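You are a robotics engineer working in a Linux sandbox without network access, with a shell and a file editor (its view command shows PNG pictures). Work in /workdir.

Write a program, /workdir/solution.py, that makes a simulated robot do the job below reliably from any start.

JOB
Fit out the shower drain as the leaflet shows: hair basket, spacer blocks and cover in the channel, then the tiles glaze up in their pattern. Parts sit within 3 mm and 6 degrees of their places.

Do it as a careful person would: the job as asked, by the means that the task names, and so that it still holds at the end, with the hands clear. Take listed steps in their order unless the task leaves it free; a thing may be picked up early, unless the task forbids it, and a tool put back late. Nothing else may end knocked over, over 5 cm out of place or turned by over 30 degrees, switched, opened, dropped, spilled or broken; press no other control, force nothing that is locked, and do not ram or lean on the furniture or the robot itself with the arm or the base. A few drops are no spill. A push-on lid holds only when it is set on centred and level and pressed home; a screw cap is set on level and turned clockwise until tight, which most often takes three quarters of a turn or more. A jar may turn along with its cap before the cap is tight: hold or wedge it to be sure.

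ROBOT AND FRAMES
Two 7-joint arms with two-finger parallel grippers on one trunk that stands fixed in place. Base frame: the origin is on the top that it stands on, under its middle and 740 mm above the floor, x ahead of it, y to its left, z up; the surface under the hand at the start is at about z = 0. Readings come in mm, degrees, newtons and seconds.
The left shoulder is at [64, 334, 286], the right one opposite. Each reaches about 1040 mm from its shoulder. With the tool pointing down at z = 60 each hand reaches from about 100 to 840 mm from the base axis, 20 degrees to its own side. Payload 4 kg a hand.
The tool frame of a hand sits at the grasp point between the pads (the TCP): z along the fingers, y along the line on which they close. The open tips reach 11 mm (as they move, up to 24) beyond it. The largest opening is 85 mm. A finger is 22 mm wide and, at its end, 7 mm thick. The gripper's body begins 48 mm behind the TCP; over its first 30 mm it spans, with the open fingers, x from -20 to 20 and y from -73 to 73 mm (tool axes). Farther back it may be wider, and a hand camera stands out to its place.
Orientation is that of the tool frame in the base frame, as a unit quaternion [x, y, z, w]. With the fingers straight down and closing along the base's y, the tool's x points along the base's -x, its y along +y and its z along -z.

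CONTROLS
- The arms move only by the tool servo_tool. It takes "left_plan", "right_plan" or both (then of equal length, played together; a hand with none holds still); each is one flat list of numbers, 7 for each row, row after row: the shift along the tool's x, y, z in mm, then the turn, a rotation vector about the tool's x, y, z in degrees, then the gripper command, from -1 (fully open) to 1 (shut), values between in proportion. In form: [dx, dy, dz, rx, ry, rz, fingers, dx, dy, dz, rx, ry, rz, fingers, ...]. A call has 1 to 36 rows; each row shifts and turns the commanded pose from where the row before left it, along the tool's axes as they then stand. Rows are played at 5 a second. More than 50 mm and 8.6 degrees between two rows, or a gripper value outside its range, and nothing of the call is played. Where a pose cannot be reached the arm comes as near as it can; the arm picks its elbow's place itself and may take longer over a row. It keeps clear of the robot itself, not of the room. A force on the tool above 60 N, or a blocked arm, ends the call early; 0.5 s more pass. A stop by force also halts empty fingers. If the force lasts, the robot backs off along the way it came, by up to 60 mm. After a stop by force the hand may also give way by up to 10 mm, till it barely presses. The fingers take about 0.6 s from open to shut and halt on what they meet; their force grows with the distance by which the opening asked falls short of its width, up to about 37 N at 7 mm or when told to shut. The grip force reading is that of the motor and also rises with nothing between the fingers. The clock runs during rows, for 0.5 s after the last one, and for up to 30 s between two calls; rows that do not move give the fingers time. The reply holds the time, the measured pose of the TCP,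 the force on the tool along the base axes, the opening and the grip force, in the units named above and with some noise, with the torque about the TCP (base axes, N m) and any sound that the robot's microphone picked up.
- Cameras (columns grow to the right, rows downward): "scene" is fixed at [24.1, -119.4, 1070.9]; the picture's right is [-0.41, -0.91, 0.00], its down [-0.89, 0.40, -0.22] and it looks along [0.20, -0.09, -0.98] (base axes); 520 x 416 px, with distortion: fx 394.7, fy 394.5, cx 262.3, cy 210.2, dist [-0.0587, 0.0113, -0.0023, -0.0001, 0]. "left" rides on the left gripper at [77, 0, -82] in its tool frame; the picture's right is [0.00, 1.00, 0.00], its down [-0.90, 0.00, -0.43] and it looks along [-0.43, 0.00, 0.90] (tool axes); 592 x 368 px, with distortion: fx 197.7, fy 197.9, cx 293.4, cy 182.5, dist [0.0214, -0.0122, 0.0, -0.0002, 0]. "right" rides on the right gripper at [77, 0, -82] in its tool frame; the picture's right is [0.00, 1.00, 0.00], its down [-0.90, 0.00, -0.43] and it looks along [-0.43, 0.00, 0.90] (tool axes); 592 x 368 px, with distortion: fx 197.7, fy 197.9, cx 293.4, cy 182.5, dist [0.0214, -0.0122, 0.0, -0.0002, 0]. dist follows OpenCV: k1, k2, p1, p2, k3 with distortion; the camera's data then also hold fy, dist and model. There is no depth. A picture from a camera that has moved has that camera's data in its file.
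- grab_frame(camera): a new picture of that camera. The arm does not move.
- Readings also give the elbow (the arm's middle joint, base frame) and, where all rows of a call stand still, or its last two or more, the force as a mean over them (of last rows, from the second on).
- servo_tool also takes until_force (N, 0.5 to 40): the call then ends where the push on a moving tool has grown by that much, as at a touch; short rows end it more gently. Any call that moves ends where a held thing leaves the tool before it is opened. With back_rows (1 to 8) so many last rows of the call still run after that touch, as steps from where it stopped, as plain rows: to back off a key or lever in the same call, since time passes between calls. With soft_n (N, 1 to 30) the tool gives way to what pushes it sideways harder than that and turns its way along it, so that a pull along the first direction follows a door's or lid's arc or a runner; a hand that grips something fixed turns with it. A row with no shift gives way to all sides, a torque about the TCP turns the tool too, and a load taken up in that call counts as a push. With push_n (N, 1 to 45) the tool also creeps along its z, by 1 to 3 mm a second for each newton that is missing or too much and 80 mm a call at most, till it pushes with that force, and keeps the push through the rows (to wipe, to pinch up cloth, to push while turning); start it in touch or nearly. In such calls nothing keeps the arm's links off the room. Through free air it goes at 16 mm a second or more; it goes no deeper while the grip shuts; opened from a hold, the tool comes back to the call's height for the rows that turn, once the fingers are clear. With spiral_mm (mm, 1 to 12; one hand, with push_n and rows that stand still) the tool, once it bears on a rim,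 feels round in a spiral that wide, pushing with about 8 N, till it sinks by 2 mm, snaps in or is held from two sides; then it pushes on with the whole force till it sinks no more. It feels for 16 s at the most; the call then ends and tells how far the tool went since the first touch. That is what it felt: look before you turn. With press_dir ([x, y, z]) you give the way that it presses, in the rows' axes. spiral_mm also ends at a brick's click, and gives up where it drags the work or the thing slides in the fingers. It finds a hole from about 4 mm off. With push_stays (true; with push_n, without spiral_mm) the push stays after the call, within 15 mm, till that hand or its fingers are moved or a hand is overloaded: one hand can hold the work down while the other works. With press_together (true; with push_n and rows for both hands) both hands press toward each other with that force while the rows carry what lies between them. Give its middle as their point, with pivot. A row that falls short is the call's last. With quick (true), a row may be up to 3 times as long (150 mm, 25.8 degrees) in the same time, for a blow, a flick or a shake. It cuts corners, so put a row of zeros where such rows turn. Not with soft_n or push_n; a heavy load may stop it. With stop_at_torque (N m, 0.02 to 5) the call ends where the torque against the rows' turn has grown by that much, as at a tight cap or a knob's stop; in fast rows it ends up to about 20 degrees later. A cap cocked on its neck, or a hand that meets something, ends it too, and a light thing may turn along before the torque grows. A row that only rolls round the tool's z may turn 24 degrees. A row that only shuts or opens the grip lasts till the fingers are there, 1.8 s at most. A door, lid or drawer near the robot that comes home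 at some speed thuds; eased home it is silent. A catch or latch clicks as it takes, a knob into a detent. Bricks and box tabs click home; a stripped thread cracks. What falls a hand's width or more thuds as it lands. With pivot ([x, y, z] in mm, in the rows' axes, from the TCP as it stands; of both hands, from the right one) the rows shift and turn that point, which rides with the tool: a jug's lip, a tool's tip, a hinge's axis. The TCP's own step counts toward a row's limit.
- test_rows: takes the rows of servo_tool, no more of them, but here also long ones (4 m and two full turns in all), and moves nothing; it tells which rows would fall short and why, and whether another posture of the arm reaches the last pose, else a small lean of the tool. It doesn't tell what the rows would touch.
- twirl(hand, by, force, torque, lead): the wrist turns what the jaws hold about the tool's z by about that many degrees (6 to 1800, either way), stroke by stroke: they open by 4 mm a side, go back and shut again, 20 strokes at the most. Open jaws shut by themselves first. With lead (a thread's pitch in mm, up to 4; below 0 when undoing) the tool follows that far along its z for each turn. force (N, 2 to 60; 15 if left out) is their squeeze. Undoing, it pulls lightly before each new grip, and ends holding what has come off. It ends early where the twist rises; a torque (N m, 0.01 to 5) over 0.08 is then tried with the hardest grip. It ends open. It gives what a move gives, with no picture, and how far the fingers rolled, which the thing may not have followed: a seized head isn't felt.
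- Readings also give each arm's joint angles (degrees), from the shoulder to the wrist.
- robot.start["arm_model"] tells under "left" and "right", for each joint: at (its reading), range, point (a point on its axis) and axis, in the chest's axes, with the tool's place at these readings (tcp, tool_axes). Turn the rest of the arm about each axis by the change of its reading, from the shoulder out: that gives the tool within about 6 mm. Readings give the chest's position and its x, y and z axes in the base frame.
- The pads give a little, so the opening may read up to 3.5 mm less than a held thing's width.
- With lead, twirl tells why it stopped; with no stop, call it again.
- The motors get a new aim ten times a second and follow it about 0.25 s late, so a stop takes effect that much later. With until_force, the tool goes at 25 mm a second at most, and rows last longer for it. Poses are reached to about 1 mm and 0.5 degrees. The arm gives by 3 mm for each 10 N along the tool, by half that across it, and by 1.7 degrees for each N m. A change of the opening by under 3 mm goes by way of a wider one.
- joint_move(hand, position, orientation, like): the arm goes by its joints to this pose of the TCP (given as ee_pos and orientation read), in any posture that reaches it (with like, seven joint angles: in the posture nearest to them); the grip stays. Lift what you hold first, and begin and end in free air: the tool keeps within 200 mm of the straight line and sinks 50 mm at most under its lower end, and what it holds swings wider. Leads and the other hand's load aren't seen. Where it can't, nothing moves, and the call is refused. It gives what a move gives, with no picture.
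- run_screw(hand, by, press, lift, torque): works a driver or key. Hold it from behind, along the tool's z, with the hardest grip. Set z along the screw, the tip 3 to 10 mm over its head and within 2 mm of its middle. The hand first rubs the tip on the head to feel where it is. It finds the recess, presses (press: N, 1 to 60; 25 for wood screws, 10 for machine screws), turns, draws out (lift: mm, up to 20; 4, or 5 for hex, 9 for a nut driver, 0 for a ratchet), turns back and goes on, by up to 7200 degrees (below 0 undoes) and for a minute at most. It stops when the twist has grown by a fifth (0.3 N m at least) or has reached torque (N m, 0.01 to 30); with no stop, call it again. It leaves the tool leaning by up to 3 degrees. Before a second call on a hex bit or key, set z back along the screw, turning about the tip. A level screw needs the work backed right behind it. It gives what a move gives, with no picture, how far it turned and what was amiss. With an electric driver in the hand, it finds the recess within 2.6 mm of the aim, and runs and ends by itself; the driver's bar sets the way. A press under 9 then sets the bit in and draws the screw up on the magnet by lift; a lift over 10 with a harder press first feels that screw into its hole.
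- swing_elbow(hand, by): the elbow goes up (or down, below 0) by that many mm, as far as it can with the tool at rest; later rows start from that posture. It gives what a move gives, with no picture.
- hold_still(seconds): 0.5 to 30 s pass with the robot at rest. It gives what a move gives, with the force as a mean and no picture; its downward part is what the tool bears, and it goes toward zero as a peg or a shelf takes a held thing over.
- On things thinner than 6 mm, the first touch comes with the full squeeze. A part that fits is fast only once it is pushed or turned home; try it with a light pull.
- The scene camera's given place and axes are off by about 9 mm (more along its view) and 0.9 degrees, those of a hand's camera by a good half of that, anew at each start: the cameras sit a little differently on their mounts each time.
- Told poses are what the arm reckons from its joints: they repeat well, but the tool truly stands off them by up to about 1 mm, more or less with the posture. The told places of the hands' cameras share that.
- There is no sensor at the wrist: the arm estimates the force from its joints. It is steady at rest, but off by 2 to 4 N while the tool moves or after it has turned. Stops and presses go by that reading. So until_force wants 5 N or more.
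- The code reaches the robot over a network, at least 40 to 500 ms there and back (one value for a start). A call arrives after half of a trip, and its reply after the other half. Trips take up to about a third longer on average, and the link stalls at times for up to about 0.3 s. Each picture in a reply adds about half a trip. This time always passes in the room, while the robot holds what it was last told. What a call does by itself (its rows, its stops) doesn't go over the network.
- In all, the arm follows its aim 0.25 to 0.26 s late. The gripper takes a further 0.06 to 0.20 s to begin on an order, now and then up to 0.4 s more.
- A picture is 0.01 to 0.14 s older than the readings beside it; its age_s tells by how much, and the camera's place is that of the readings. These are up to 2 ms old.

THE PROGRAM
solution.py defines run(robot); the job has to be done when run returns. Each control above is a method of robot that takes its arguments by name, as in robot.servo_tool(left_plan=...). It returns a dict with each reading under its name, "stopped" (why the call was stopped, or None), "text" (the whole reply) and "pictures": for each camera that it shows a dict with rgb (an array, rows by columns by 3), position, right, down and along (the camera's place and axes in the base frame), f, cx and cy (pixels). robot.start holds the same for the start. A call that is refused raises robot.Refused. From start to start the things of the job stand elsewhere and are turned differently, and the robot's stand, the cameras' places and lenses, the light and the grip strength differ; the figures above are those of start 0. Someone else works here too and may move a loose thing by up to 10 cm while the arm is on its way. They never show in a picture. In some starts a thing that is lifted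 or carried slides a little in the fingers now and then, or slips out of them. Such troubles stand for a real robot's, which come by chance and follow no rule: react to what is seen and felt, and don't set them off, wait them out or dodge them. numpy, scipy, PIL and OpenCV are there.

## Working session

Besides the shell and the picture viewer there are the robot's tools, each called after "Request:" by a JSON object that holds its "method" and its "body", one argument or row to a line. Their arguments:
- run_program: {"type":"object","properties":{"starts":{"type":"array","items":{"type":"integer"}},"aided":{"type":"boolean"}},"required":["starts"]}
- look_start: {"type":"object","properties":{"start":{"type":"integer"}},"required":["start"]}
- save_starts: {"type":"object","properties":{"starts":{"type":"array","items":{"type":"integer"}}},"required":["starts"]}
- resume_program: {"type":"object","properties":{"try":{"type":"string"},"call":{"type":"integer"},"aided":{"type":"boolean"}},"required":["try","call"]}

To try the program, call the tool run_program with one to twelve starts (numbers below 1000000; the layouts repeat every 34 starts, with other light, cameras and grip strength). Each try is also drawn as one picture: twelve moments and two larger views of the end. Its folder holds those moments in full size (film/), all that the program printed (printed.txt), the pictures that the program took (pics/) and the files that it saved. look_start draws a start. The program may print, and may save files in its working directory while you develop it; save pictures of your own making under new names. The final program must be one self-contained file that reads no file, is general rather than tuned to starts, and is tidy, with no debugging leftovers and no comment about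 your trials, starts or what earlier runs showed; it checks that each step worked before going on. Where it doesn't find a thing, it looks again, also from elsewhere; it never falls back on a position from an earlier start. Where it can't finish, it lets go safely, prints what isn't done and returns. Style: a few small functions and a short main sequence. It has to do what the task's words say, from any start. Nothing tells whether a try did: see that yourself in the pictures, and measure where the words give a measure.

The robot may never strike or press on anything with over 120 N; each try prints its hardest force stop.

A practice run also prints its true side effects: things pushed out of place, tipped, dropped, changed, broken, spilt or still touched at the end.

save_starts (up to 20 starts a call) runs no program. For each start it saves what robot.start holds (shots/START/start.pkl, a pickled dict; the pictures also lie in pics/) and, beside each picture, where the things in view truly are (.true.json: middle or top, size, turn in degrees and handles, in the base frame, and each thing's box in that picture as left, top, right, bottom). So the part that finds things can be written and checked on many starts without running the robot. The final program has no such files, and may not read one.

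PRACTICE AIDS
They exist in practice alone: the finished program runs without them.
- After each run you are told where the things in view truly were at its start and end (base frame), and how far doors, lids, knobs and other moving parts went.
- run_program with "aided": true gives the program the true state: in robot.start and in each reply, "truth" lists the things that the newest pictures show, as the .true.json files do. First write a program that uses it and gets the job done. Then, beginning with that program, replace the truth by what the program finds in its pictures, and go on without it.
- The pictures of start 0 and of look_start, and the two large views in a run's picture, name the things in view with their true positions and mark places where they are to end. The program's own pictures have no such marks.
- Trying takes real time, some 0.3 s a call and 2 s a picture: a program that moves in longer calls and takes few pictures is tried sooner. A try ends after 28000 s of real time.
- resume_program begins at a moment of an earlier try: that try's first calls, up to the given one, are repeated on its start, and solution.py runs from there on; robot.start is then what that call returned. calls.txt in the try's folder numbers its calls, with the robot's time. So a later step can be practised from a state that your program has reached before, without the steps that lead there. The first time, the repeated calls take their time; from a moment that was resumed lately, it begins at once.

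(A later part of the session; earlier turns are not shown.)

```bash
cd /workdir && cat dev/src/a_geom.py dev/src/b_arm.py dev/src/c_route.py
```

```text
"""Fit out a tile-in shower drain: hair basket, spacer blocks, cover, then the tiles.

Lengths are in mm and angles in degrees; a pose is a 4 x 4 matrix in the base frame.
"""
from dataclasses import dataclass, field

import cv2
import numpy as np
from scipy import ndimage
from scipy.optimize import least_squares
from scipy.spatial.transform import Rotation


class Trouble(Exception):
    """A step did not work out."""


# ---------------------------------------------------------------- poses and solids

def shift(x=0.0, y=0.0, z=0.0):
    offset = np.stack(np.broadcast_arrays(x, y, z), -1)
    pose = np.tile(np.eye(4), offset.shape[:-1] + (1, 1))
    pose[..., :3, 3] = offset
    return pose


def turn(axis, angle):
    angle = np.radians(angle)
    i, j = {'x': (1, 2), 'y': (2, 0), 'z': (0, 1)}[axis]
    pose = np.tile(np.eye(4), np.shape(angle) + (1, 1))
    pose[..., i, i] = pose[..., j, j] = np.cos(angle)
    pose[..., j, i], pose[..., i, j] = np.sin(angle), -np.sin(angle)
    return pose


def flat(x, y, z=0.0, yaw=0.0):
    return shift(x, y, z) @ turn('z', yaw)


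def pointing_down(yaw=0.0, tilt=0.0):
    """Tool axes; the camera is on the side opposite to yaw, and a tilt lowers it."""
    return turn('z', yaw) @ turn('y', 180.0 - np.asarray(tilt))


def from_steps(steps):
    """Poses from shifts and rotation vectors."""
    steps = np.asarray(steps, float)
    pose = shift(steps[..., 0], steps[..., 1], steps[..., 2])
    pose[..., :3, :3] = Rotation.from_rotvec(steps[..., 3:].copy(), degrees=True).as_matrix()
    return pose


def to_steps(pose):
    return np.r_[pose[:3, 3], Rotation.from_matrix(pose[:3, :3]).as_rotvec(degrees=True)]


def inv(pose):
    return np.linalg.inv(pose)


def apply(pose, points):
    return np.asarray(points) @ np.swapaxes(pose[..., :3, :3], -1, -2) + pose[..., None, :3, 3]


def yaw_of(pose):
    return np.degrees(np.arctan2(pose[..., 1, 0], pose[..., 0, 0]))


def apart(a, b):
    """Distance between two poses as seen from above."""
    return np.linalg.norm(a[..., :2, 3] - b[..., :2, 3], axis=-1)


@dataclass
class Solid:
    """A box, grown all round by a radius."""
    pose: np.ndarray
    half: tuple
    radius: float = 0.0

    def distance(self, points):
        over = np.abs((points - self.pose[:3, 3]) @ self.pose[:3, :3]) - self.half
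        outside = np.sqrt((np.maximum(over, 0) ** 2).sum(-1))
        return outside + np.minimum(over.max(-1), 0) - self.radius

    def hides(self, eye, points):
        """Whether the solid stands between the eye and each of the points."""
        eye, points = apply(inv(self.pose), [eye]), apply(inv(self.pose), points)
        faces = np.multiply.outer((-1, 1), np.add(self.half, self.radius + 1))[:, None]
        shares = (faces - eye) / (points - eye + 1e-9)
        return shares.min(0).max(-1).clip(0) < shares.max(0).min(-1).clip(None, 0.98)


def box(half_x, half_y, bottom, top, x=0.0, y=0.0):
    return Solid(shift(x, y, (bottom + top) / 2), (half_x, half_y, (top - bottom) / 2))


def rod(a, b, radius):
    a, b = np.asarray(a, float), np.asarray(b, float)
    pose = shift(*(a + b) / 2)
    pose[:3, :3] = Rotation.align_vectors(b - a, [0, 0, 1])[0].as_matrix()
    return Solid(pose, (0, 0, np.linalg.norm(b - a) / 2), radius)


# ---------------------------------------------------------------- the arms

SIDE = {'left': 1, 'right': -1}
BASE_X, BASE_Y, SHOULDER_Z = 60.0, 330.0, 285.7
UPPER_ARM, FOREARM, WRIST = 420.8, 314.4, 309.6
SHOULDER_OFFSET, ELBOW_OFFSET = 11.8, -12.8
JOINT_LOW = np.array([-175, -126, -175, 2, -175, -117, -175])
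JOINT_HIGH = np.array([175, 126, 175, 145, 175, 117, 175])
WIDE_OPEN = 85.0
POST = [rod((0, 0, 0), (0, 0, 40), 44), Solid(shift(-12, 0, 92), (93, 27, 13)),
        rod((-72, 0, 90), (-72, 0, 100), 36), rod((0, 0, 100), (-240, 0, 1000), 21)]


def other(hand):
    return 'left' if hand == 'right' else 'right'


def tip_reach(opening):
    """How far the finger tips stand out beyond the TCP."""
    return float(np.interp(opening, [0, 21, 43, 56, 70, 85], [24, 24, 22, 20, 16.4, 11]))


def forward(hand, q):
    """Shoulder, elbow and wrist points and the tool's pose for joint angles."""
    s, q = SIDE[hand], np.moveaxis(np.asarray(q, float), -1, 0)
    shoulder = (shift(BASE_X, s * BASE_Y, SHOULDER_Z) @ turn('z', -s * q[0])
                @ shift(y=s * SHOULDER_OFFSET))
    elbow = (shoulder @ turn('y', q[1]) @ turn('z', s * q[2])
             @ shift(0, s * ELBOW_OFFSET, UPPER_ARM))
    wrist = elbow @ turn('y', q[3]) @ shift(z=FOREARM)
    tool = (wrist @ turn('z', s * q[4]) @ turn('y', q[5]) @ turn('z', s * q[6] + 180)
            @ shift(z=WRIST))
    return shoulder[..., :3, 3], elbow[..., :3, 3], wrist[..., :3, 3], tool


def inverse(hand, tool):
    """Elbow-up joint angles for tool poses, and the degrees left to the nearest joint limit."""
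    s = SIDE[hand]
    wrist = (tool @ shift(z=-WRIST))[..., :3, 3] - (BASE_X, s * BASE_Y, SHOULDER_Z)
    x, y, z = np.moveaxis(wrist, -1, 0)
    aside = s * (SHOULDER_OFFSET + ELBOW_OFFSET)
    out = np.sqrt(np.maximum(x * x + y * y - aside ** 2, 1))
    heading = np.degrees(np.arctan2(y, x) - np.arctan2(aside, out))
    cosine = (out * out + z * z - UPPER_ARM ** 2 - FOREARM ** 2) / (2 * UPPER_ARM * FOREARM)
    bend = np.arccos(np.clip(cosine, -1, 1))
    lean = np.degrees(np.arctan2(out, z) - np.arctan2(FOREARM * np.sin(bend),
                                                      UPPER_ARM + FOREARM * np.cos(bend)))
    bend = np.degrees(bend)
    rest = turn('y', -lean - bend) @ turn('z', -heading) @ tool @ turn('z', 180)
    sign = np.where(rest[..., 0, 2] < 0, -1, 1)
    roll = np.degrees(np.arctan2(sign * rest[..., 1, 2], sign * rest[..., 0, 2]))
    pitch = sign * np.degrees(np.arccos(np.clip(rest[..., 2, 2], -1, 1)))
    spin = np.degrees(np.arctan2(sign * rest[..., 2, 1], -sign * rest[..., 2, 0]))
    q = np.stack([-s * heading, lean, 0 * lean, bend, s * roll, pitch, s * spin], -1)
    room = np.minimum(q - JOINT_LOW, JOINT_HIGH - q).min(-1)
    return q, np.minimum(room, bend - 15)


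def hand_balls(opening):
    """Balls (x, y, z, radius) in the tool frame that fill the fingers, gripper and camera."""
    gap, tip = opening / 2, tip_reach(opening)
    knuckle = np.array([gap + 25.5, tip - 51])
    crank = np.array([55, -63.5]) + (np.sqrt(gap) * 1.1, -0.55 * gap)
    finger = [(x, gap + 3.5, tip - z, 3.5) for x in (-7.5, 0, 7.5) for z in (3.5, 10)]
    finger += [(side * x, y, z, r) for side in (1, -1) for x, y, z, r in (
        (5, gap + 6, tip - 19, 6.5), (4, gap + 11, tip - 31, 9), (13, gap + 7.5, tip - 44.5, 7),
        *((7, *knuckle + t * (crank - knuckle), 6.5) for t in np.linspace(0, 1, 5)))]
    finger += [(0, 18, -68, 22), (0, 38, -85, 19), (82, 7, -100, 22), (45, 20, -205, 34)]
    body = [(0, 0, -112, 42), (-40, 0, -100, 20), (55, 0, -118, 14)]
    body += [(0, 0, z, 44) for z in (-155, -200, -250)]
    return np.array(finger + [(x, -y, z, r) for x, y, z, r in finger] + body, float)


def arm_solids(hand, q):
    """Base column, upper arm, forearm, wrist and gripper of an arm."""
    shoulder, elbow, wrist, tool = forward(hand, q)
    body, camera = apply(tool, [(0, 0, -20), (80, 0, -100)])
    return [rod((BASE_X, SIDE[hand] * BASE_Y, 0), (BASE_X, SIDE[hand] * BASE_Y, 260), 47),
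            rod(shoulder, elbow, 56), rod(elbow, wrist, 50), rod(wrist, body, 70),
            rod(body, camera, 35)]


def clearance(hand, q, balls, solids):
    """Least distance from an arm and its hand's balls to the solids and to its own base."""
    shoulder, elbow, wrist, tool = forward(hand, q)
    at_hand = apply(tool, balls[:, :3])
    links = [a + t * (b - a) for a, b in ((shoulder, elbow), (elbow, wrist))
             for t in (0.25, 0.5, 0.75, 1)]
    points = np.concatenate([at_hand, np.stack(links, -2)], -2)
    radii = np.r_[balls[:, 3], [50] * len(links)]
    column = arm_solids(hand, np.zeros(7))[0]
    gaps = [(column.distance(at_hand) - balls[:, 3]).min(-1) - 10]
    gaps += [(solid.distance(points) - radii).min(-1) for solid in solids]
    return np.min(gaps, 0)


class Arm:
    """Commands and readings of one arm; `shared` holds the robot's latest reply."""

    def __init__(self, robot, hand, shared):
        self.robot, self.hand, self.shared = robot, hand, shared
        self.aim, self.asked = self.tool, WIDE_OPEN
        self.mount = np.zeros(6)

    def reading(self, name):
        return np.array(self.shared[f'{self.hand}_{name}'], float)

    @property
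    def tool(self):
        pose = shift(*self.reading('ee_pos'))
        pose[:3, :3] = Rotation.from_quat(self.reading('orientation')).as_matrix()
        return pose

    @property
    def joints(self):
        return self.reading('joint angles')

    @property
    def opening(self):
        return float(self.reading('opening'))

    def call(self, control, aim, **arguments):
        """Run a control; tell whether the tool came to the aim."""
        self.shared.update(control(**arguments))
        miss = to_steps(inv(aim) @ self.tool)
        arrived = (not self.shared['stopped'] and np.linalg.norm(miss[:3]) < 3
                   and np.linalg.norm(miss[3:]) < 2)
        self.aim = aim if arrived else self.tool
        return arrived

    def rows(self, goal, pace):
        whole = to_steps(inv(self.aim) @ goal)
        count = int(min(34, 1 + max(np.linalg.norm(whole[:3]) / pace,
                                    np.linalg.norm(whole[3:]) / 5)))
        way = from_steps(np.linspace(0, 1, count + 1)[:, None] * whole)
        fingers = 1 - 2 * self.asked / WIDE_OPEN
        return [float(value) for step in inv(way[:-1]) @ way[1:]
                for value in (*to_steps(step), fingers)]

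    def slide(self, goal, pace=20.0, **guard):
        """Move the tool in a straight line, by `pace` a row."""
        plan = {f'{self.hand}_plan': self.rows(goal, pace)}
        return self.call(self.robot.servo_tool, goal, **plan, **guard)

    def steer(self, goal, pace=20.0, **guard):
        """Slide, allowing for the way by which the tool now stands off its aim."""
        return self.slide(goal @ inv(self.tool) @ self.aim, pace, **guard)

    def fingers(self, opening):
        self.asked = float(np.clip(opening, 0, WIDE_OPEN))
        plan = {f'{self.hand}_plan': self.rows(self.aim, 1.0) * 3}
        self.call(self.robot.servo_tool, self.aim, **plan)

    def swing(self, q):
        """Move by the joints to a posture."""
        goal = forward(self.hand, q)[3]
        quaternion = Rotation.from_matrix(goal[:3, :3]).as_quat()
        try:
            return self.call(self.robot.joint_move, goal, hand=self.hand, like=q.tolist(),
                             position=goal[:3, 3].tolist(), orientation=quaternion.tolist())
        except self.robot.Refused:
            return False


def sweep(a, b):
    """Postures along the joints' straight way, close enough to test for collisions."""
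    count = 2 + int((np.abs(b - a) * (10, 10, 6, 9, 5, 6, 2.5)).max() / 12)
    return np.linspace(a, b, count)


def detours(hand, q):
    """The posture itself and others with the tool raised, drawn in or stretched out."""
    tool = forward(hand, q)[3]
    out = tool[:2, 3] - (BASE_X, SIDE[hand] * BASE_Y)
    rise, reach = np.reshape(np.meshgrid([0, 40, 100, 180, 260], [0, -70, 70, -150, 150]), (2, -1))
    x, y = np.outer(out / np.linalg.norm(out), reach)
    postures, room = inverse(hand, shift(x, y, rise) @ tool)
    postures[0], room[0] = q, 90
    return [(r + 1.2 * abs(d), p) for r, d, p, left in zip(rise, reach, postures, room) if left > 1]


def route(hand, start, goal, balls, solids):
    """Postures that lead to the goal clear of the solids, or None."""
    needed = min(15, clearance(hand, np.array([start, goal]), balls, solids).min() - 2)

    def clear(a, b):
        return clearance(hand, sweep(a, b), balls, solids).min() >= needed

    if clear(start, goal):
        return [goal]
    leaving = [(cost, q) for cost, q in detours(hand, start) if clear(start, q)]
    arriving = [(cost, q) for cost, q in detours(hand, goal) if clear(q, goal)]
    pairs = sorted(((c + d, a, b) for c, a in leaving for d, b in arriving), key=lambda p: p[0])
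    return next(([a, b, goal] for _, a, b in pairs if clear(a, b)), None)


def follow(arm, postures):
    """Go through the postures in swings short enough to stay near their chords."""
    for goal in postures:
        start = arm.joints
        if np.abs(goal - start).max() < 1:
            continue
        count = 1 + int(abs(goal[0] + goal[2] - start[0] - start[2]) / 60)
        if not all(arm.swing(q) for q in np.linspace(start, goal, count + 1)[1:]):
            return False
    return True
```

```bash
cd /workdir && cat dev/src/d_view.py dev/src/e_model.py
```

```text
# ---------------------------------------------------------------- pictures

ZOOM = 2
LATTICE = np.reshape(np.meshgrid(*[np.linspace(-1, 1, 9)] * 3), (3, -1)).T
SPOKES = LATTICE / np.maximum(np.linalg.norm(LATTICE, axis=1, keepdims=True), 1e-6)


class View:
    """An undistorted, enlarged picture of a hand camera."""

    def __init__(self, arm, picture, blockers):
        self.arm, self.tool = arm, arm.tool
        self.blockers = blockers + finger_solids(self.tool, arm.opening)
        self.told = shift(*picture['position'])
        axes = np.array([picture['right'], picture['down'], picture['along']], float).T
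        self.told[:3, :3] = Rotation.from_matrix(axes).as_matrix()
        lens = np.array([[picture['f'], 0, picture['cx']],
                         [0, picture.get('fy', picture['f']), picture['cy']], [0, 0, 1]])
        self.lens = np.diag([ZOOM, ZOOM, 1]) @ lens
        rgb = np.ascontiguousarray(picture['rgb'], np.uint8)
        self.size = (ZOOM * rgb.shape[1], ZOOM * rgb.shape[0])
        maps = cv2.initUndistortRectifyMap(lens, np.array(picture.get('dist', [0.0] * 5), float),
                                           None, self.lens, self.size, cv2.CV_32FC1)
        self.rgb = cv2.remap(rgb, *maps, cv2.INTER_CUBIC)
        framed = cv2.remap(np.ones(rgb.shape[:2], np.uint8), *maps, cv2.INTER_NEAREST)
        self.framed = cv2.erode(framed, np.ones((9, 9)), borderValue=0)
        self.uncover([])

    @property
    def camera(self):
        return self.told @ from_steps(self.arm.mount)

    def pixels(self, points, camera=None):
        local = apply(inv(self.camera if camera is None else camera), points) @ self.lens.T
        return local[..., :2] / np.maximum(local[..., 2:], 1.0)

    def sample(self, pixels, image=None):
        image = self.rgb if image is None else image
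        grid = np.float32(pixels).reshape(-1, pixels.shape[-2], 2)
        values = cv2.remap(image, grid, None, cv2.INTER_LINEAR)
        return values.reshape(pixels.shape[:-1] + image.shape[2:])

    def from_above(self, frame, size, image=None):
        """The picture laid onto a plane; `frame` takes (column, row) to the base frame."""
        warp = self.lens @ (inv(self.camera) @ frame)[:3, [0, 1, 3]]
        laid = cv2.warpPerspective(self.rgb if image is None else image, warp, size,
                                   flags=cv2.INTER_LINEAR | cv2.WARP_INVERSE_MAP)
        column, row = np.meshgrid(np.arange(size[0]), np.arange(size[1]), sparse=True)
        laid[warp[2, 0] * column + warp[2, 1] * row + warp[2, 2] < 1] = 0
        return laid

    def uncover(self, solids):
        """Mark as open the pixels that look past the robot and past these solids."""
        self.open, to_camera = self.framed.copy(), inv(self.camera)
        for solid in self.blockers + solids:
            points = apply(solid.pose, LATTICE * solid.half + SPOKES * solid.radius)
            points = points[apply(to_camera, points)[:, 2] > 8]
            if len(points):
                cv2.fillConvexPoly(self.open, cv2.convexHull(np.int32(self.pixels(points))), 0)


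def finger_solids(tool, opening):
    """What the gripper hides from its own camera."""
    gap, tip = opening / 2, tip_reach(opening)
    parts = [box(22, 80, -90, -46)]
    for side in (1, -1):
        parts += [box(11.5, 4.5, tip - 38, tip - 1, y=side * (gap + 3.5)),
                  box(8, 5, tip - 38, tip - 8, y=side * (gap + 9)),
                  box(20, 9, -60, tip - 37, y=side * (gap + 7)),
                  box(15, 30, -60, tip - 42, y=side * (gap + 20))]
    return [Solid(tool @ part.pose, part.half, 0.7) for part in parts]


def ground(area, z, cell):
    """Frame and size of a grid that covers the area (x0, x1, y0, y1) at a height."""
    x0, x1, y0, y1 = area
    frame = shift(x0, y0, z) @ np.diag([cell, cell, 1, 1])
    return frame, (int((x1 - x0) / cell), int((y1 - y0) / cell))


def tint(rgb):
    """Red over green and green over blue, as logarithms."""
    return -np.diff(np.log(np.float32(rgb) + 10), axis=-1)


def bare_table(view, frame, size):
    """Where the view shows the table's own colour, and where it shows the plane at all."""
    laid, seen = view.from_above(frame, size), view.from_above(frame, size, view.open) > 0
    warm, light = tint(cv2.blur(laid, (3, 3))), laid.mean(-1)
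    likely = seen & (warm.min(-1) > 0.08) & (light > 90)
    if not likely.any():
        return likely, seen
    usual = np.median(warm[likely], 0)
    share = warm / usual
    return (seen & (share.min(-1) > 0.5) & (share.max(-1) < 2.4)
            & (light > 0.4 * np.median(light[likely]))), seen


# ---------------------------------------------------------------- camera calibration

REACH = (-150, 750, -800, 500)


def table_features(view):
    """Pixels and descriptions of marks in the table top."""
    x, y = view.tool[:2, 3]
    frame, size = ground((x - 350, x + 350, y - 350, y + 350), 0, 1.0)
    mask = cv2.erode(np.uint8(bare_table(view, frame, size)[0]), np.ones((11, 11)))
    grey = cv2.cvtColor(view.from_above(frame, size), cv2.COLOR_RGB2GRAY)
    keys, looks = cv2.SIFT_create(contrastThreshold=0.008).detectAndCompute(grey, mask)
    spots = apply(frame, np.reshape([(*key.pt, 0) for key in keys], (-1, 3)))
    return view, spots, view.pixels(spots), looks


def calibrate(arm, views):
    """Find how the camera sits on its mount, so that the table's marks agree in all views."""
    features = [f for f in map(table_features, views) if len(f[1]) > 5]
    pairs = []
    for k, (a, spots_a, pixels_a, looks_a) in enumerate(features):
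        for b, spots_b, pixels_b, looks_b in features[:k]:
            matches = cv2.BFMatcher(crossCheck=True).match(looks_a, looks_b)
            i, j, unlike = np.array([(m.queryIdx, m.trainIdx, m.distance) for m in matches], int).T
            keep = (unlike < 250) & (np.linalg.norm(spots_a[i] - spots_b[j], axis=1) < 45)
            pairs.append((a, pixels_a[i[keep]], b, pixels_b[j[keep]]))

    def on_table(view, pixels, mount):
        camera = view.told @ from_steps(mount)
        rays = np.c_[pixels, np.ones(len(pixels))] @ inv(view.lens).T @ camera[:3, :3].T
        return camera[:2, 3] - rays[:, :2] * camera[2, 3] / rays[:, 2:]

    def misses(mount):
        return np.concatenate([(on_table(a, p, mount) - on_table(b, q, mount)).ravel()
                               for a, p, b, q in pairs] + [mount / (20, 20, 40, 2, 2, 2)])

    for scale in (5.0, 0.7):
        solved = least_squares(misses, arm.mount, loss='cauchy', f_scale=scale)
        arm.mount = solved.x
    return int((np.abs(solved.fun) < 1.5).sum() / 2)




# ---------------------------------------------------------------- shapes of the things
# A shape is a list of edge points: place, direction, the way its face looks, and a group.
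# Groups 0 to 3 are the four sides, group 4 is a telling mark and group 5 is faint detail.

UP = (0, 0, 1)


def line(a, b, facing=UP, group=0, step=3.0):
    a, b = np.array(a, float), np.array(b, float)
    length = np.linalg.norm(b - a)
    count = int(np.clip(length / step, 4, 48))
    return [(*a + t * (b - a), *(b - a) / length, *facing, group)
            for t in (np.arange(count) + 0.5) / count]


def rectangle(half_x, half_y, z, walls=0):
    """Four edges, of a top face or (walls 1, -1) of outer or inner walls."""
    corners = [(half_x, -half_y, z), (half_x, half_y, z), (-half_x, half_y, z), (-half_x, -half_y, z)]
    outward = np.array([(1, 0, 0), (0, 1, 0), (-1, 0, 0), (0, -1, 0)])
    return [point for k in range(4) for point in line(
        corners[k], corners[(k + 1) % 4], walls * outward[k] if walls else UP, k)]


def circle(radius, z, x=0.0, walls=0, group=None, count=32):
    angles = 2 * np.pi * np.arange(count) / count
    return [(x + radius * c, radius * s, z, -s, c, 0, *((c, s, 0) if walls else UP),
             4 * k // count if group is None else group)
            for k, (c, s) in enumerate(zip(np.cos(angles), np.sin(angles)))]


def printed(a, b, group):
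    """A line on a leaflet, between points given across and up its face."""
    return line(*apply(LEAN, [(0, *a), (0, *b)]), -LEAN[:3, 0], group)


@dataclass(eq=False)
class Kind:
    """A kind of thing. Its frame stands in the middle of its foot, with y across the grip."""
    name: str
    edges: list
    body: list
    level: float            # height of the outline that it is searched by
    symmetry: float = 180   # the turn after which it looks the same; 0 if round
    grips: tuple = ()       # place of the finger tips and width; the first is the one to fit it by
    touch: tuple = ()       # where a finger presses on it to drag it

    def __post_init__(self):
        self.edges = np.array(self.edges, float)
        self.radius = np.linalg.norm(self.edges[:, :2], axis=1).max()

    def spread(self, across, up=0.0, tip=0.0):
        """Doubt about a pose, as shifts and turns that move the edges by these lengths."""
        degrees = 45 / self.radius
        return np.array([across, across, up, tip * 1.5, tip * degrees,
                         across * degrees * bool(self.symmetry)])


BASKET_Z, FLOOR_Z, RIM_Z, PIN_X, CELL_PITCH, CELL_FLOOR = 12.0, 46.0, 62.0, 111.3, 49.0, 3.0
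GLAZES = {'green': (-0.18, 0.33), 'white': (0.05, 0.08), 'blue': (-0.25, -0.28)}
LEAN = turn('y', 30)
TILE = Kind('tile', rectangle(22.5, 22.5, 11) + rectangle(22.5, 22.5, 0, walls=1),
            [box(22.5, 22.5, 0, 11)], 11, 90, [(shift(z=5.3), 45)], (0, 0, 11))
SPACER = Kind('spacer block', rectangle(29, 11, 14) + rectangle(29, 11, 0, walls=1)
              + circle(3.7, 14, 16, group=4, count=12) + circle(3.7, 14, -16, group=4, count=12),
              [box(29, 11, 0, 14)], 14, 180, [(shift(z=3.5), 22), (flat(0, 0, 3.5, 90), 58)],
              (0, 0, 14))
BASKET = Kind('hair basket', circle(20.5, 26) + circle(18.5, 26) + circle(20.5, 0, walls=1)
              + circle(7, 46, group=4, count=20),
              [box(19, 19, 0, 26), box(7, 7, 26, 46)], 26, 0, [(shift(z=35), 14)])
COVER = Kind('cover', rectangle(149, 26.5, 8) + rectangle(149, 26.5, 0, walls=1)
             + rectangle(146, 23.5, 8, walls=-1) + rectangle(146, 23.5, CELL_FLOOR, walls=-1)
             + [point for x in CELL_PITCH * np.arange(-2, 3) for side in (1, -1) for z in (3, 6)
                for point in line((x + side, -21, z), (x + side, 21, z), (side, 0, 0), 5, step=5)],
             [box(149, 26.5, 0, 8)], 8, 180, [(shift(z=3.3), 53)], (CELL_PITCH / 2, 0, CELL_FLOOR))
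CHANNEL = Kind('channel', rectangle(156, 36, RIM_Z) + rectangle(153, 33, RIM_Z, walls=-1)
               + rectangle(153, 33, FLOOR_Z, walls=-1) + circle(22.3, FLOOR_Z, group=4, count=48)
               + line((-157, 45, FLOOR_Z), (157, 45, FLOOR_Z), (0, 1, 0.4), 1)
               + line((-157, -45, FLOOR_Z), (157, -45, FLOOR_Z), (0, -1, 0.4), 3),
               [box(180, 47, 0, 10), box(157, 45, 0, FLOOR_Z)]
               + [box(156, 1.5, FLOOR_Z, RIM_Z, y=y) for y in (-34.5, 34.5)]
               + [box(1.5, 36, FLOOR_Z, RIM_Z, x=x) for x in (-154.5, 154.5)], RIM_Z)
LEAFLET = Kind('leaflet', printed((-210, 6.5), (0, 6.5), 0) + printed((0, 6.5), (210, 6.5), 2)
               + printed((210, 6.5), (210, 200), 1) + printed((-210, 6.5), (-210, 200), 3),
               [Solid(LEAN @ shift(3, 0, 157), (3, 210, 150), 2), box(98, 210, 0, 5, x=100)],
               6.5 * LEAN[2, 2])


@dataclass(eq=False)
class Thing:
    kind: Kind
    pose: np.ndarray
    colour: str = ''

    @property
    def name(self):
        return f'{self.colour} {self.kind.name}'.strip()

    @property
    def solids(self):
        return [Solid(self.pose @ solid.pose, solid.half, solid.radius) for solid in self.kind.body]

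    @property
    def points(self):
        """Points that fill its bounds."""
        return np.concatenate([apply(solid.pose, LATTICE * solid.half) for solid in self.solids])


# ---------------------------------------------------------------- finding and measuring

def visible(kind, pose, view, screens):
    """The edge points that a view shows, and the directions across them in its picture."""
    points, eye = apply(pose, kind.edges[:, :3]), view.camera[:3, 3]
    along, facing = kind.edges[:, 3:6] @ pose[:3, :3].T, kind.edges[:, 6:9] @ pose[:3, :3].T
    pixels = view.pixels(points)
    keep = (((facing * (eye - points)).sum(1) > 0.08 * np.linalg.norm(eye - points, axis=1))
            & (view.sample(pixels, view.open) > 0))
    for solid in screens:
        keep &= ~solid.hides(eye, points)
    across = (view.pixels(points + along) - pixels)[keep, ::-1] * (1, -1)
    return kind.edges[keep], across / (np.linalg.norm(across, axis=1, keepdims=True) + 1e-9)


def step_across(view, pixels, across):
    a, b = view.sample(pixels + across), view.sample(pixels - across)
    return np.sqrt(((np.float32(a) - b) ** 2).sum(-1))


def fit(kind, pose, views, spread, screens=(), rounds=10):
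    """The pose near this one at which the shape's edges lie best on the pictures' edges."""
    seen = [(view, *visible(kind, pose, view, screens)) for view in views]
    seen = [entry for entry in seen if len(entry[1]) > 8]
    free = np.flatnonzero(spread)
    spread = np.array(spread, float)[free]
    mean, scatter = np.zeros(len(free)), np.diag(spread ** 2)
    random = np.random.default_rng(0)
    steps = np.zeros((80 * len(free), 6))
    for _ in range(rounds if seen else 0):
        steps[:, free] = random.multivariate_normal(mean, scatter, len(steps))
        score = -3 * ((steps[:, free] / spread) ** 2).sum(1)
        for view, edges, across in seen:
            pixels = view.pixels(apply(pose @ from_steps(steps), edges[:, :3]))
            width = np.maximum(0.5 * (pixels * across).sum(-1).std(0), 0.6 * ZOOM)[:, None]
            score += np.sqrt(step_across(view, pixels, across * width) + 6).sum(-1)
        best = steps[np.argsort(-score)[:len(steps) // 8]][:, free]
        mean, scatter = best.mean(0), 0.15 * scatter + 1.2 * np.cov(best.T).reshape(scatter.shape)
    steps[0, free] = mean
    return pose @ from_steps(steps[0])


def support(kind, pose, views, screens=()):
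    """Share of each group of the shape's edges that the pictures bear out; nan where unseen."""
    hits, counts = np.zeros(6), np.zeros(6)
    for view in views:
        edges, across = visible(kind, pose, view, screens)
        if len(edges):
            pixels = view.pixels(apply(pose, edges[:, :3]))
            over = step_across(view, pixels, ZOOM * across)
            lengthwise = step_across(view, pixels, ZOOM * across[:, ::-1] * (1, -1))
            group = edges[:, 9].astype(int)
            hits += np.bincount(group, over > 14 + 2 * lengthwise, 6)
            counts += np.bincount(group, minlength=6)
    return np.where(counts > 3, hits / np.maximum(counts, 1), np.nan)[:5]


def belief(kind, pose, views, screens=(), groups=3):
    """From 0 to 1, how surely the thing is there: its weakest edges count most."""
    shares = support(kind, pose, views, screens)
    shares = shares[~np.isnan(shares)]
    return (2 * shares.min() + shares.mean()) / 3 if len(shares) >= groups else 0.0


def edge_field(views, frame, size):
    """Mean direction of the edges that the views show on a plane, as cos and sin of twice it."""
    total, count = np.zeros((2, size[1], size[0]), np.float32), 0.3
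    for view in views:
        laid = np.float32(view.from_above(frame, size))
        dx, dy = cv2.Sobel(laid, -1, 1, 0) / 4, cv2.Sobel(laid, -1, 0, 1) / 4
        xx, xy, yy = (dx * dx).sum(-1), (dx * dy).sum(-1), (dy * dy).sum(-1)
        seen = cv2.erode(view.from_above(frame, size, view.open), np.ones((3, 3)))
        total += seen * np.array([xx - yy, 2 * xy]) / (xx + yy + 35 ** 2)
        count = count + seen
    return total / count


def scan(kind, views, area, z=0.0, most=12, cell=2.0):
    """The likeliest poses, standing at a height, for a shape's outline."""
    frame, size = ground(area, z + kind.level, cell)
    directions = edge_field(views, frame, size)
    outline = kind.edges[np.isclose(kind.edges[:, 2], kind.level)]
    radius = int(kind.radius / cell) + 2
    span = 15 if kind is LEAFLET else max(kind.symmetry, 0.1) / 2
    yaws = np.arange(-span, span, 120 / radius)
    weights = np.bincount(outline[:, 9].astype(int))[outline[:, 9].astype(int)] ** -0.5
    scores = []
    for yaw in yaws:
        column, row, _ = np.int32(np.round(apply(turn('z', yaw), outline[:, :3]) / cell)).T + radius
        normal = np.arctan2(outline[:, 4], outline[:, 3]) + np.radians(yaw + 90)
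        kernels = np.zeros((2, 2 * radius + 1, 2 * radius + 1), np.float32)
        for kernel, wave in zip(kernels, (np.cos(2 * normal), np.sin(2 * normal))):
            np.add.at(kernel, (row, column), wave * weights / weights.sum())
        scores.append(sum(cv2.filter2D(part, -1, kernel, borderType=cv2.BORDER_CONSTANT)
                          for part, kernel in zip(directions, kernels)))
    best, which = np.max(scores, 0), np.argmax(scores, 0)
    rows, columns = np.nonzero((best == cv2.dilate(best, np.ones((13, 13)))) & (best > 0.15))
    order = np.argsort(-best[rows, columns])[:most]
    return [flat(area[0] + cell * c, area[2] + cell * r, z, yaws[which[r, c]])
            for r, c in zip(rows[order], columns[order])]


def colour_of(pose, views, screens):
    """The glaze of a tile, from the view with the least glare on it."""
    points = apply(pose, LATTICE[::4] * (15, 15, 0) + (0, 0, TILE.level))
    colours = []
    for view in views:
        pixels = view.pixels(points)
        keep = view.sample(pixels, view.open) > 0
        for solid in screens:
            keep &= ~solid.hides(view.camera[:3, 3], points)
        if keep.mean() > 0.5:
            colours.append(np.median(view.sample(pixels)[keep], 0))
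    seen = tint(min(colours, key=sum, default=(255, 255, 255)))
    return min(GLAZES, key=lambda name: np.linalg.norm(seen - GLAZES[name]))
```

```bash
cd /workdir && cat dev/src/f_scene.py dev/src/g_plan.py
```

```text
# ---------------------------------------------------------------- the scene

STOCK = [(CHANNEL, '', 1), (COVER, '', 1), (BASKET, '', 1), (SPACER, '', 2)]
STOCK += [(TILE, colour, 2) for colour in GLAZES]
PARK = {'right': shift(200, -620, 380) @ pointing_down(90),
        'left': shift(340, 300, 400) @ pointing_down(90)}
SURVEY = {'right': [(360, -100, 0, 0), (400, -430, -40, -10), (230, -560, -110, 0),
                    (320, -300, -90, -10), (170, -130, -130, 0), (330, -250, 120, 0),
                    (170, -520, 120, -10)],
          'left': [(380, 200, 10, 0), (330, 30, 90, -10), (170, 130, 150, 0), (300, 150, -110, -10)]}
SURVEY_Z, LOW_THINGS, TALL_THINGS, SURE = 330.0, 80.0, 280.0, 0.5


class Scene:
    """The arms and what is known of the things on the table."""

    def __init__(self, robot):
        self.robot, self.shared = robot, dict(robot.start)
        self.arms = {hand: Arm(robot, hand, self.shared) for hand in SIDE}
        self.things, self.spots, self.ceiling = [], [], TALL_THINGS

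    def every(self, kind, colour=''):
        return [thing for thing in self.things if thing.kind is kind and thing.colour == colour]

    def solids(self, *without):
        return [solid for thing in self.things if thing not in without for solid in thing.solids]

    def around(self, part, pose):
        """The solids near a part at a pose, without those that it stands on or in."""
        below = pose[:3, 3] - np.outer(np.arange(0, 70, 3), UP)
        return [solid for solid in self.solids(part) if 0 < solid.distance(below).min() < 350]

    def tall(self):
        return [solid for leaflet in self.every(LEAFLET) for solid in leaflet.solids]

    def look(self, arm):
        picture = self.robot.grab_frame(camera=arm.hand)['pictures'][arm.hand]
        idle = self.arms[other(arm.hand)]
        view = View(arm, picture, POST + arm_solids(arm.hand, arm.joints)[:2]
                    + arm_solids(idle.hand, idle.joints))
        view.uncover(self.tall())
        return view

    def move(self, arm, goal, load=None):
        """Take the tool to a pose through free air; tell whether it came there."""
        balls = hand_balls(max(arm.asked, arm.opening))
        if load:
            points = apply(inv(arm.tool), load.points[::2])
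            balls = np.r_[balls, np.c_[points, np.zeros(len(points))]]
        idle = self.arms[other(arm.hand)]
        solids = (POST + self.tall() + arm_solids(idle.hand, idle.joints)
                  + [box(2000, 2000, -100, self.ceiling)])
        posture, room = inverse(arm.hand, goal)
        postures = room > 0 and route(arm.hand, arm.joints, posture, balls, solids)
        return bool(postures) and follow(arm, postures)

    def park(self, arm):
        return self.move(arm, PARK[arm.hand])

    def travel(self, arm, goal, load=None):
        if not (self.park(self.arms[other(arm.hand)]) and self.move(arm, goal, load)):
            raise Trouble(f'the {arm.hand} hand did not get through')


def candidates(scene, kind, views, area, spread, z=0.0, most=14):
    """Things of a kind that the views show and that are not known yet, the surest first."""
    screens, found = scene.solids(), []
    for pose in scan(kind, views, area, z, most):
        pose = fit(kind, pose, views, spread, screens)
        sure = belief(kind, pose, views, screens)
        if sure > SURE:
            colour = colour_of(pose, views, screens) if kind is TILE else ''
            found.append((sure, Thing(kind, pose, colour)))
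    return [thing for _, thing in sorted(found, key=lambda entry: -entry[0])]


def stands_free(scene, thing, *without):
    points = thing.points
    return all(solid.distance(points).min() > -2.5 for solid in scene.solids(thing, *without))


def take_stock(scene, views):
    """Add what the views show of the wanted things; tell the names of those still missing."""
    found, missing = {}, []
    for kind, colour, count in [(LEAFLET, '', 2)] + STOCK:
        if kind not in found and len(scene.every(kind, colour)) < count:
            found[kind] = (candidates(scene, kind, views, REACH, kind.spread(2)) if kind is not LEAFLET
                           else candidates(scene, kind, views, (200, *REACH[1:]), (2, 8, 0, 0, 0, 0.6), most=40))
        for thing in found.get(kind, []):
            if (thing.colour == colour and len(scene.every(kind, colour)) < count
                    and stands_free(scene, thing)):
                scene.things.append(thing)
        if kind is LEAFLET:
            for view in views:
                view.uncover(scene.tall())
        missing += [Thing(kind, None, colour).name] * (count - len(scene.every(kind, colour)))
    return missing


def overview(scene, offset):
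    """Pictures of the whole table from both hands."""
    views = []
    for hand, stations in SURVEY.items():
        arm = scene.arms[hand]
        scene.park(scene.arms[other(hand)])
        for x, y, yaw, tilt in stations:
            if scene.move(arm, shift(x, y, SURVEY_Z) @ pointing_down(yaw, tilt) @ offset):
                views.append(scene.look(arm))
    return views


def survey(scene):
    """Calibrate the hand cameras and find everything, looking again for what is missing."""
    for arm in scene.arms.values():
        if arm.tool[2, 3] < SURVEY_Z:
            arm.slide(shift(z=SURVEY_Z - arm.tool[2, 3]) @ arm.tool, 40)
    views = []
    for offset in (flat(0, 0), flat(-40, 30, 0, 25), flat(30, -40, -30, -25)):
        views += overview(scene, offset)
        for arm in scene.arms.values():
            calibrate(arm, [view for view in views if view.arm is arm])
        for view in views:
            view.uncover(scene.tall())
        missing = take_stock(scene, views)
        if not missing:
            break
    else:
        raise Trouble('not found: ' + ', '.join(missing))
    scene.ceiling = LOW_THINGS
    places = [thing.pose[:2, 3] for thing in scene.things if thing.kind is not LEAFLET]
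    between = np.round([(a + b) / 2 for a in places for b in places], -1)
    scene.spots = between[np.unique(between // 45, axis=0, return_index=True)[1]]


# ---------------------------------------------------------------- choosing how to move a part

TILTS = np.array([0, -10, 10, -17, 17, -24, 24, -31, 31, -38, 38])
TILT_COST = (TILTS / np.where(TILTS < 0, 25, 21)) ** 2
RELAY_COST, DRAG_COST, PLAY, HOVER_Z = 3.0, 4.0, 10.0, 100.0


@dataclass
class Way:
    """One hand's way of taking a part to a pose; without a width it drags the part."""
    cost: float
    hand: str = ''
    width: float = 0.0
    hold: np.ndarray = None     # the tool in the part's frame
    goal: np.ndarray = None
    final: bool = False
    up: tuple = UP              # the line along which the hand comes and goes

    def lift(self, height):
        return shift(*np.multiply(self.up, height))


def headroom(pose):
    """The height that lifts a part over all that lies about."""
    return max(HOVER_Z - pose[2, 3], 35)


def awkwardness(hand, tools, opening, solids):
    """A cost for each path of tool poses (first axis), infinite where the arm cannot take it."""
    q, room = inverse(hand, tools)
    room = room.min(0)
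    parked = arm_solids(other(hand), inverse(other(hand), PARK[other(hand)])[0])
    gap = np.zeros(room.shape)
    gap[room > 2] = clearance(hand, q[:, room > 2], hand_balls(opening), POST + parked + solids).min(0)
    cost = 3 / room.clip(2) + 8 / (gap.clip(0) + 1) + abs(q[0, ..., 6]) / 400
    return np.where(gap > 1, cost, np.inf)


def holds(grip, width, turns):
    """Tool poses in a part's frame, for each tilt about the closing line and each turn."""
    slope = np.sin(np.radians(TILTS))[:, None]
    return (turn('z', turns) @ grip @ shift(14 * slope, 0, 11 * abs(slope))
            @ pointing_down(0, TILTS[:, None]) @ shift(z=-tip_reach(width)))


def efforts(scene, part, pose, turns):
    """Cost of holding a part at a pose, by grip, hand, tilt and turn."""
    path = shift(z=np.linspace(0, headroom(pose), 5))[:, None, None] @ pose
    solids = scene.around(part, pose)
    return TILT_COST[:, None] / 2 + [
        [awkwardness(hand, path @ holds(grip, width, turns), width + PLAY, solids) for hand in SIDE]
        for grip, width in part.kind.grips]


def room_for(scene, part, pose):
    """The gap between a part at a pose and all else."""
    solids = POST + scene.solids(part) + [arm_solids(hand, np.zeros(7))[0] for hand in SIDE]
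    points = Thing(part.kind, pose).points
    return min(solid.distance(points).min() for solid in solids)


def free_spots(scene, part):
    """Poses on the table at which a part can be set down for a change of grip."""
    yaws = np.arange(0, max(part.kind.symmetry, 1), 45)
    poses = [flat(x, y, 0, yaw) for x, y in scene.spots for yaw in yaws]
    return [pose for pose in poses if room_for(scene, part, pose) > 22]


def carry(kind, here, turns, there, seats, goal):
    """The easiest way between two poses with these efforts."""
    costs = here.min(-1) + there.min(-1)
    choice = np.unravel_index(costs.argmin(), costs.shape)
    (grip, width), taken, left = kind.grips[choice[0]], here[choice].argmin(), there[choice].argmin()
    return Way(costs.min(), list(SIDE)[choice[1]], width, holds(grip, width, turns)[choice[2], taken],
               goal @ turn('z', seats[left] - turns[taken]))


def touches(part):
    """Poses of a shut hand whose lowest corner is on the part, and lines to come along."""
    lean, toward, spin = np.reshape(np.meshgrid(np.arange(0, 50, 8), np.arange(0, 360, 30),
                                                np.arange(0, 360, 30)), (3, -1))
    axes = pointing_down(toward, lean) @ turn('z', spin + toward)
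    corner = np.clip(-8 * axes[:, 2, :2], -1, 1) * (11, 7)
    tools = shift(*apply(part.pose, [part.kind.touch])[0]) @ axes @ shift(*-corner.T, -tip_reach(0))
    ups = np.r_[np.tile(UP, (len(tools), 1)), axes[:, :3, 2] / axes[:, 2:3, 2]]
    return np.r_[tools, tools], ups, np.r_[lean, lean + 1]


def drags(scene, part, onward, random):
    """Ways to slide a part to where it is easier to grip; `onward` rates such a pose."""
    goals = []
    for heading in np.radians(np.arange(0, 360, 30)):
        needed = min(4, room_for(scene, part, part.pose) - 0.5)
        for length in (20, 40, 60, 90, 120, 150):
            step = shift(length * np.cos(heading), length * np.sin(heading))
            goal = step @ part.pose
            if (room_for(scene, part, goal) < needed
                    or np.linalg.norm(scene.spots - goal[:2, 3], axis=1).min() > 50):
                break
            goals.append((onward(goal) + length / 60 + 10 / (room_for(scene, part, goal) + 3), step))
    goals = sorted((goal for goal in goals if goal[0] < np.inf), key=lambda goal: goal[0])[:12]
    tools, ups, leans = touches(part)
    rise = shift(*np.moveaxis(np.multiply.outer(np.linspace(0, HOVER_Z, 7), ups), -1, 0)) @ tools
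    solids = scene.around(part, part.pose)
    for hand in SIDE if goals else ():
        start = awkwardness(hand, rise, 0, solids) + (leans / 25) ** 2 + random(len(tools))
        best = np.argsort(start)[:60]
        for rest, step in goals if start.min() < np.inf else ():
            across = from_steps(np.outer((0.25, 0.5, 0.75), to_steps(step)))[:, None] @ tools[best]
            costs = start[best] + awkwardness(hand, np.r_[across, step @ rise[:, best]], 0, solids)
            k = best[costs.argmin()]
            yield Way(DRAG_COST + costs.min() / 2 + rest, hand, 0, inv(part.pose) @ tools[k],
                      step @ part.pose, up=ups[k])


def plan(scene, part, target, doubt):
    """The next step toward a target: carry it there, change the grip first, or drag it free.

    `doubt` shuffles the choice, so that a step that failed is tried in another way.
    """
    kind, generator = part.kind, np.random.default_rng(doubt)
    turns = np.arange(0, 360, kind.symmetry or 30)
    seats = turns[::2] if kind is TILE else turns

    def random(shape):
        return min(doubt, 3) * generator.random(shape)

    def onward(pose):
        costs = efforts(scene, part, pose, turns)
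        return min(carry(kind, costs, turns, there, seats, target).cost, costs.min() + RELAY_COST + 2)

    here, there = efforts(scene, part, part.pose, turns), efforts(scene, part, target, seats)
    here += random(here.shape)
    there += random(there.shape) / 2 + 1.5 * TILT_COST[:, None]
    there[1:] = np.inf
    best = carry(kind, here, turns, there, seats, target)
    best.final = True
    for spot in free_spots(scene, part) if best.cost > here.min() + RELAY_COST else ():
        between = efforts(scene, part, spot, turns)
        way = carry(kind, here, turns, between, turns, spot)
        way.cost += (carry(kind, between, turns, there, seats, target).cost + RELAY_COST
                     + apart(spot, target) / 1000 + random(None))
        best = min(best, way, key=lambda way: way.cost)
    if kind.touch and abs(part.pose[2, 3]) < 3 and best.cost > there.min() + DRAG_COST + 2:
        best = min([best, *drags(scene, part, onward, random)], key=lambda way: way.cost)
    if np.isinf(best.cost):
        raise Trouble(f'no hand can bring the {part.name}')
    return best
```

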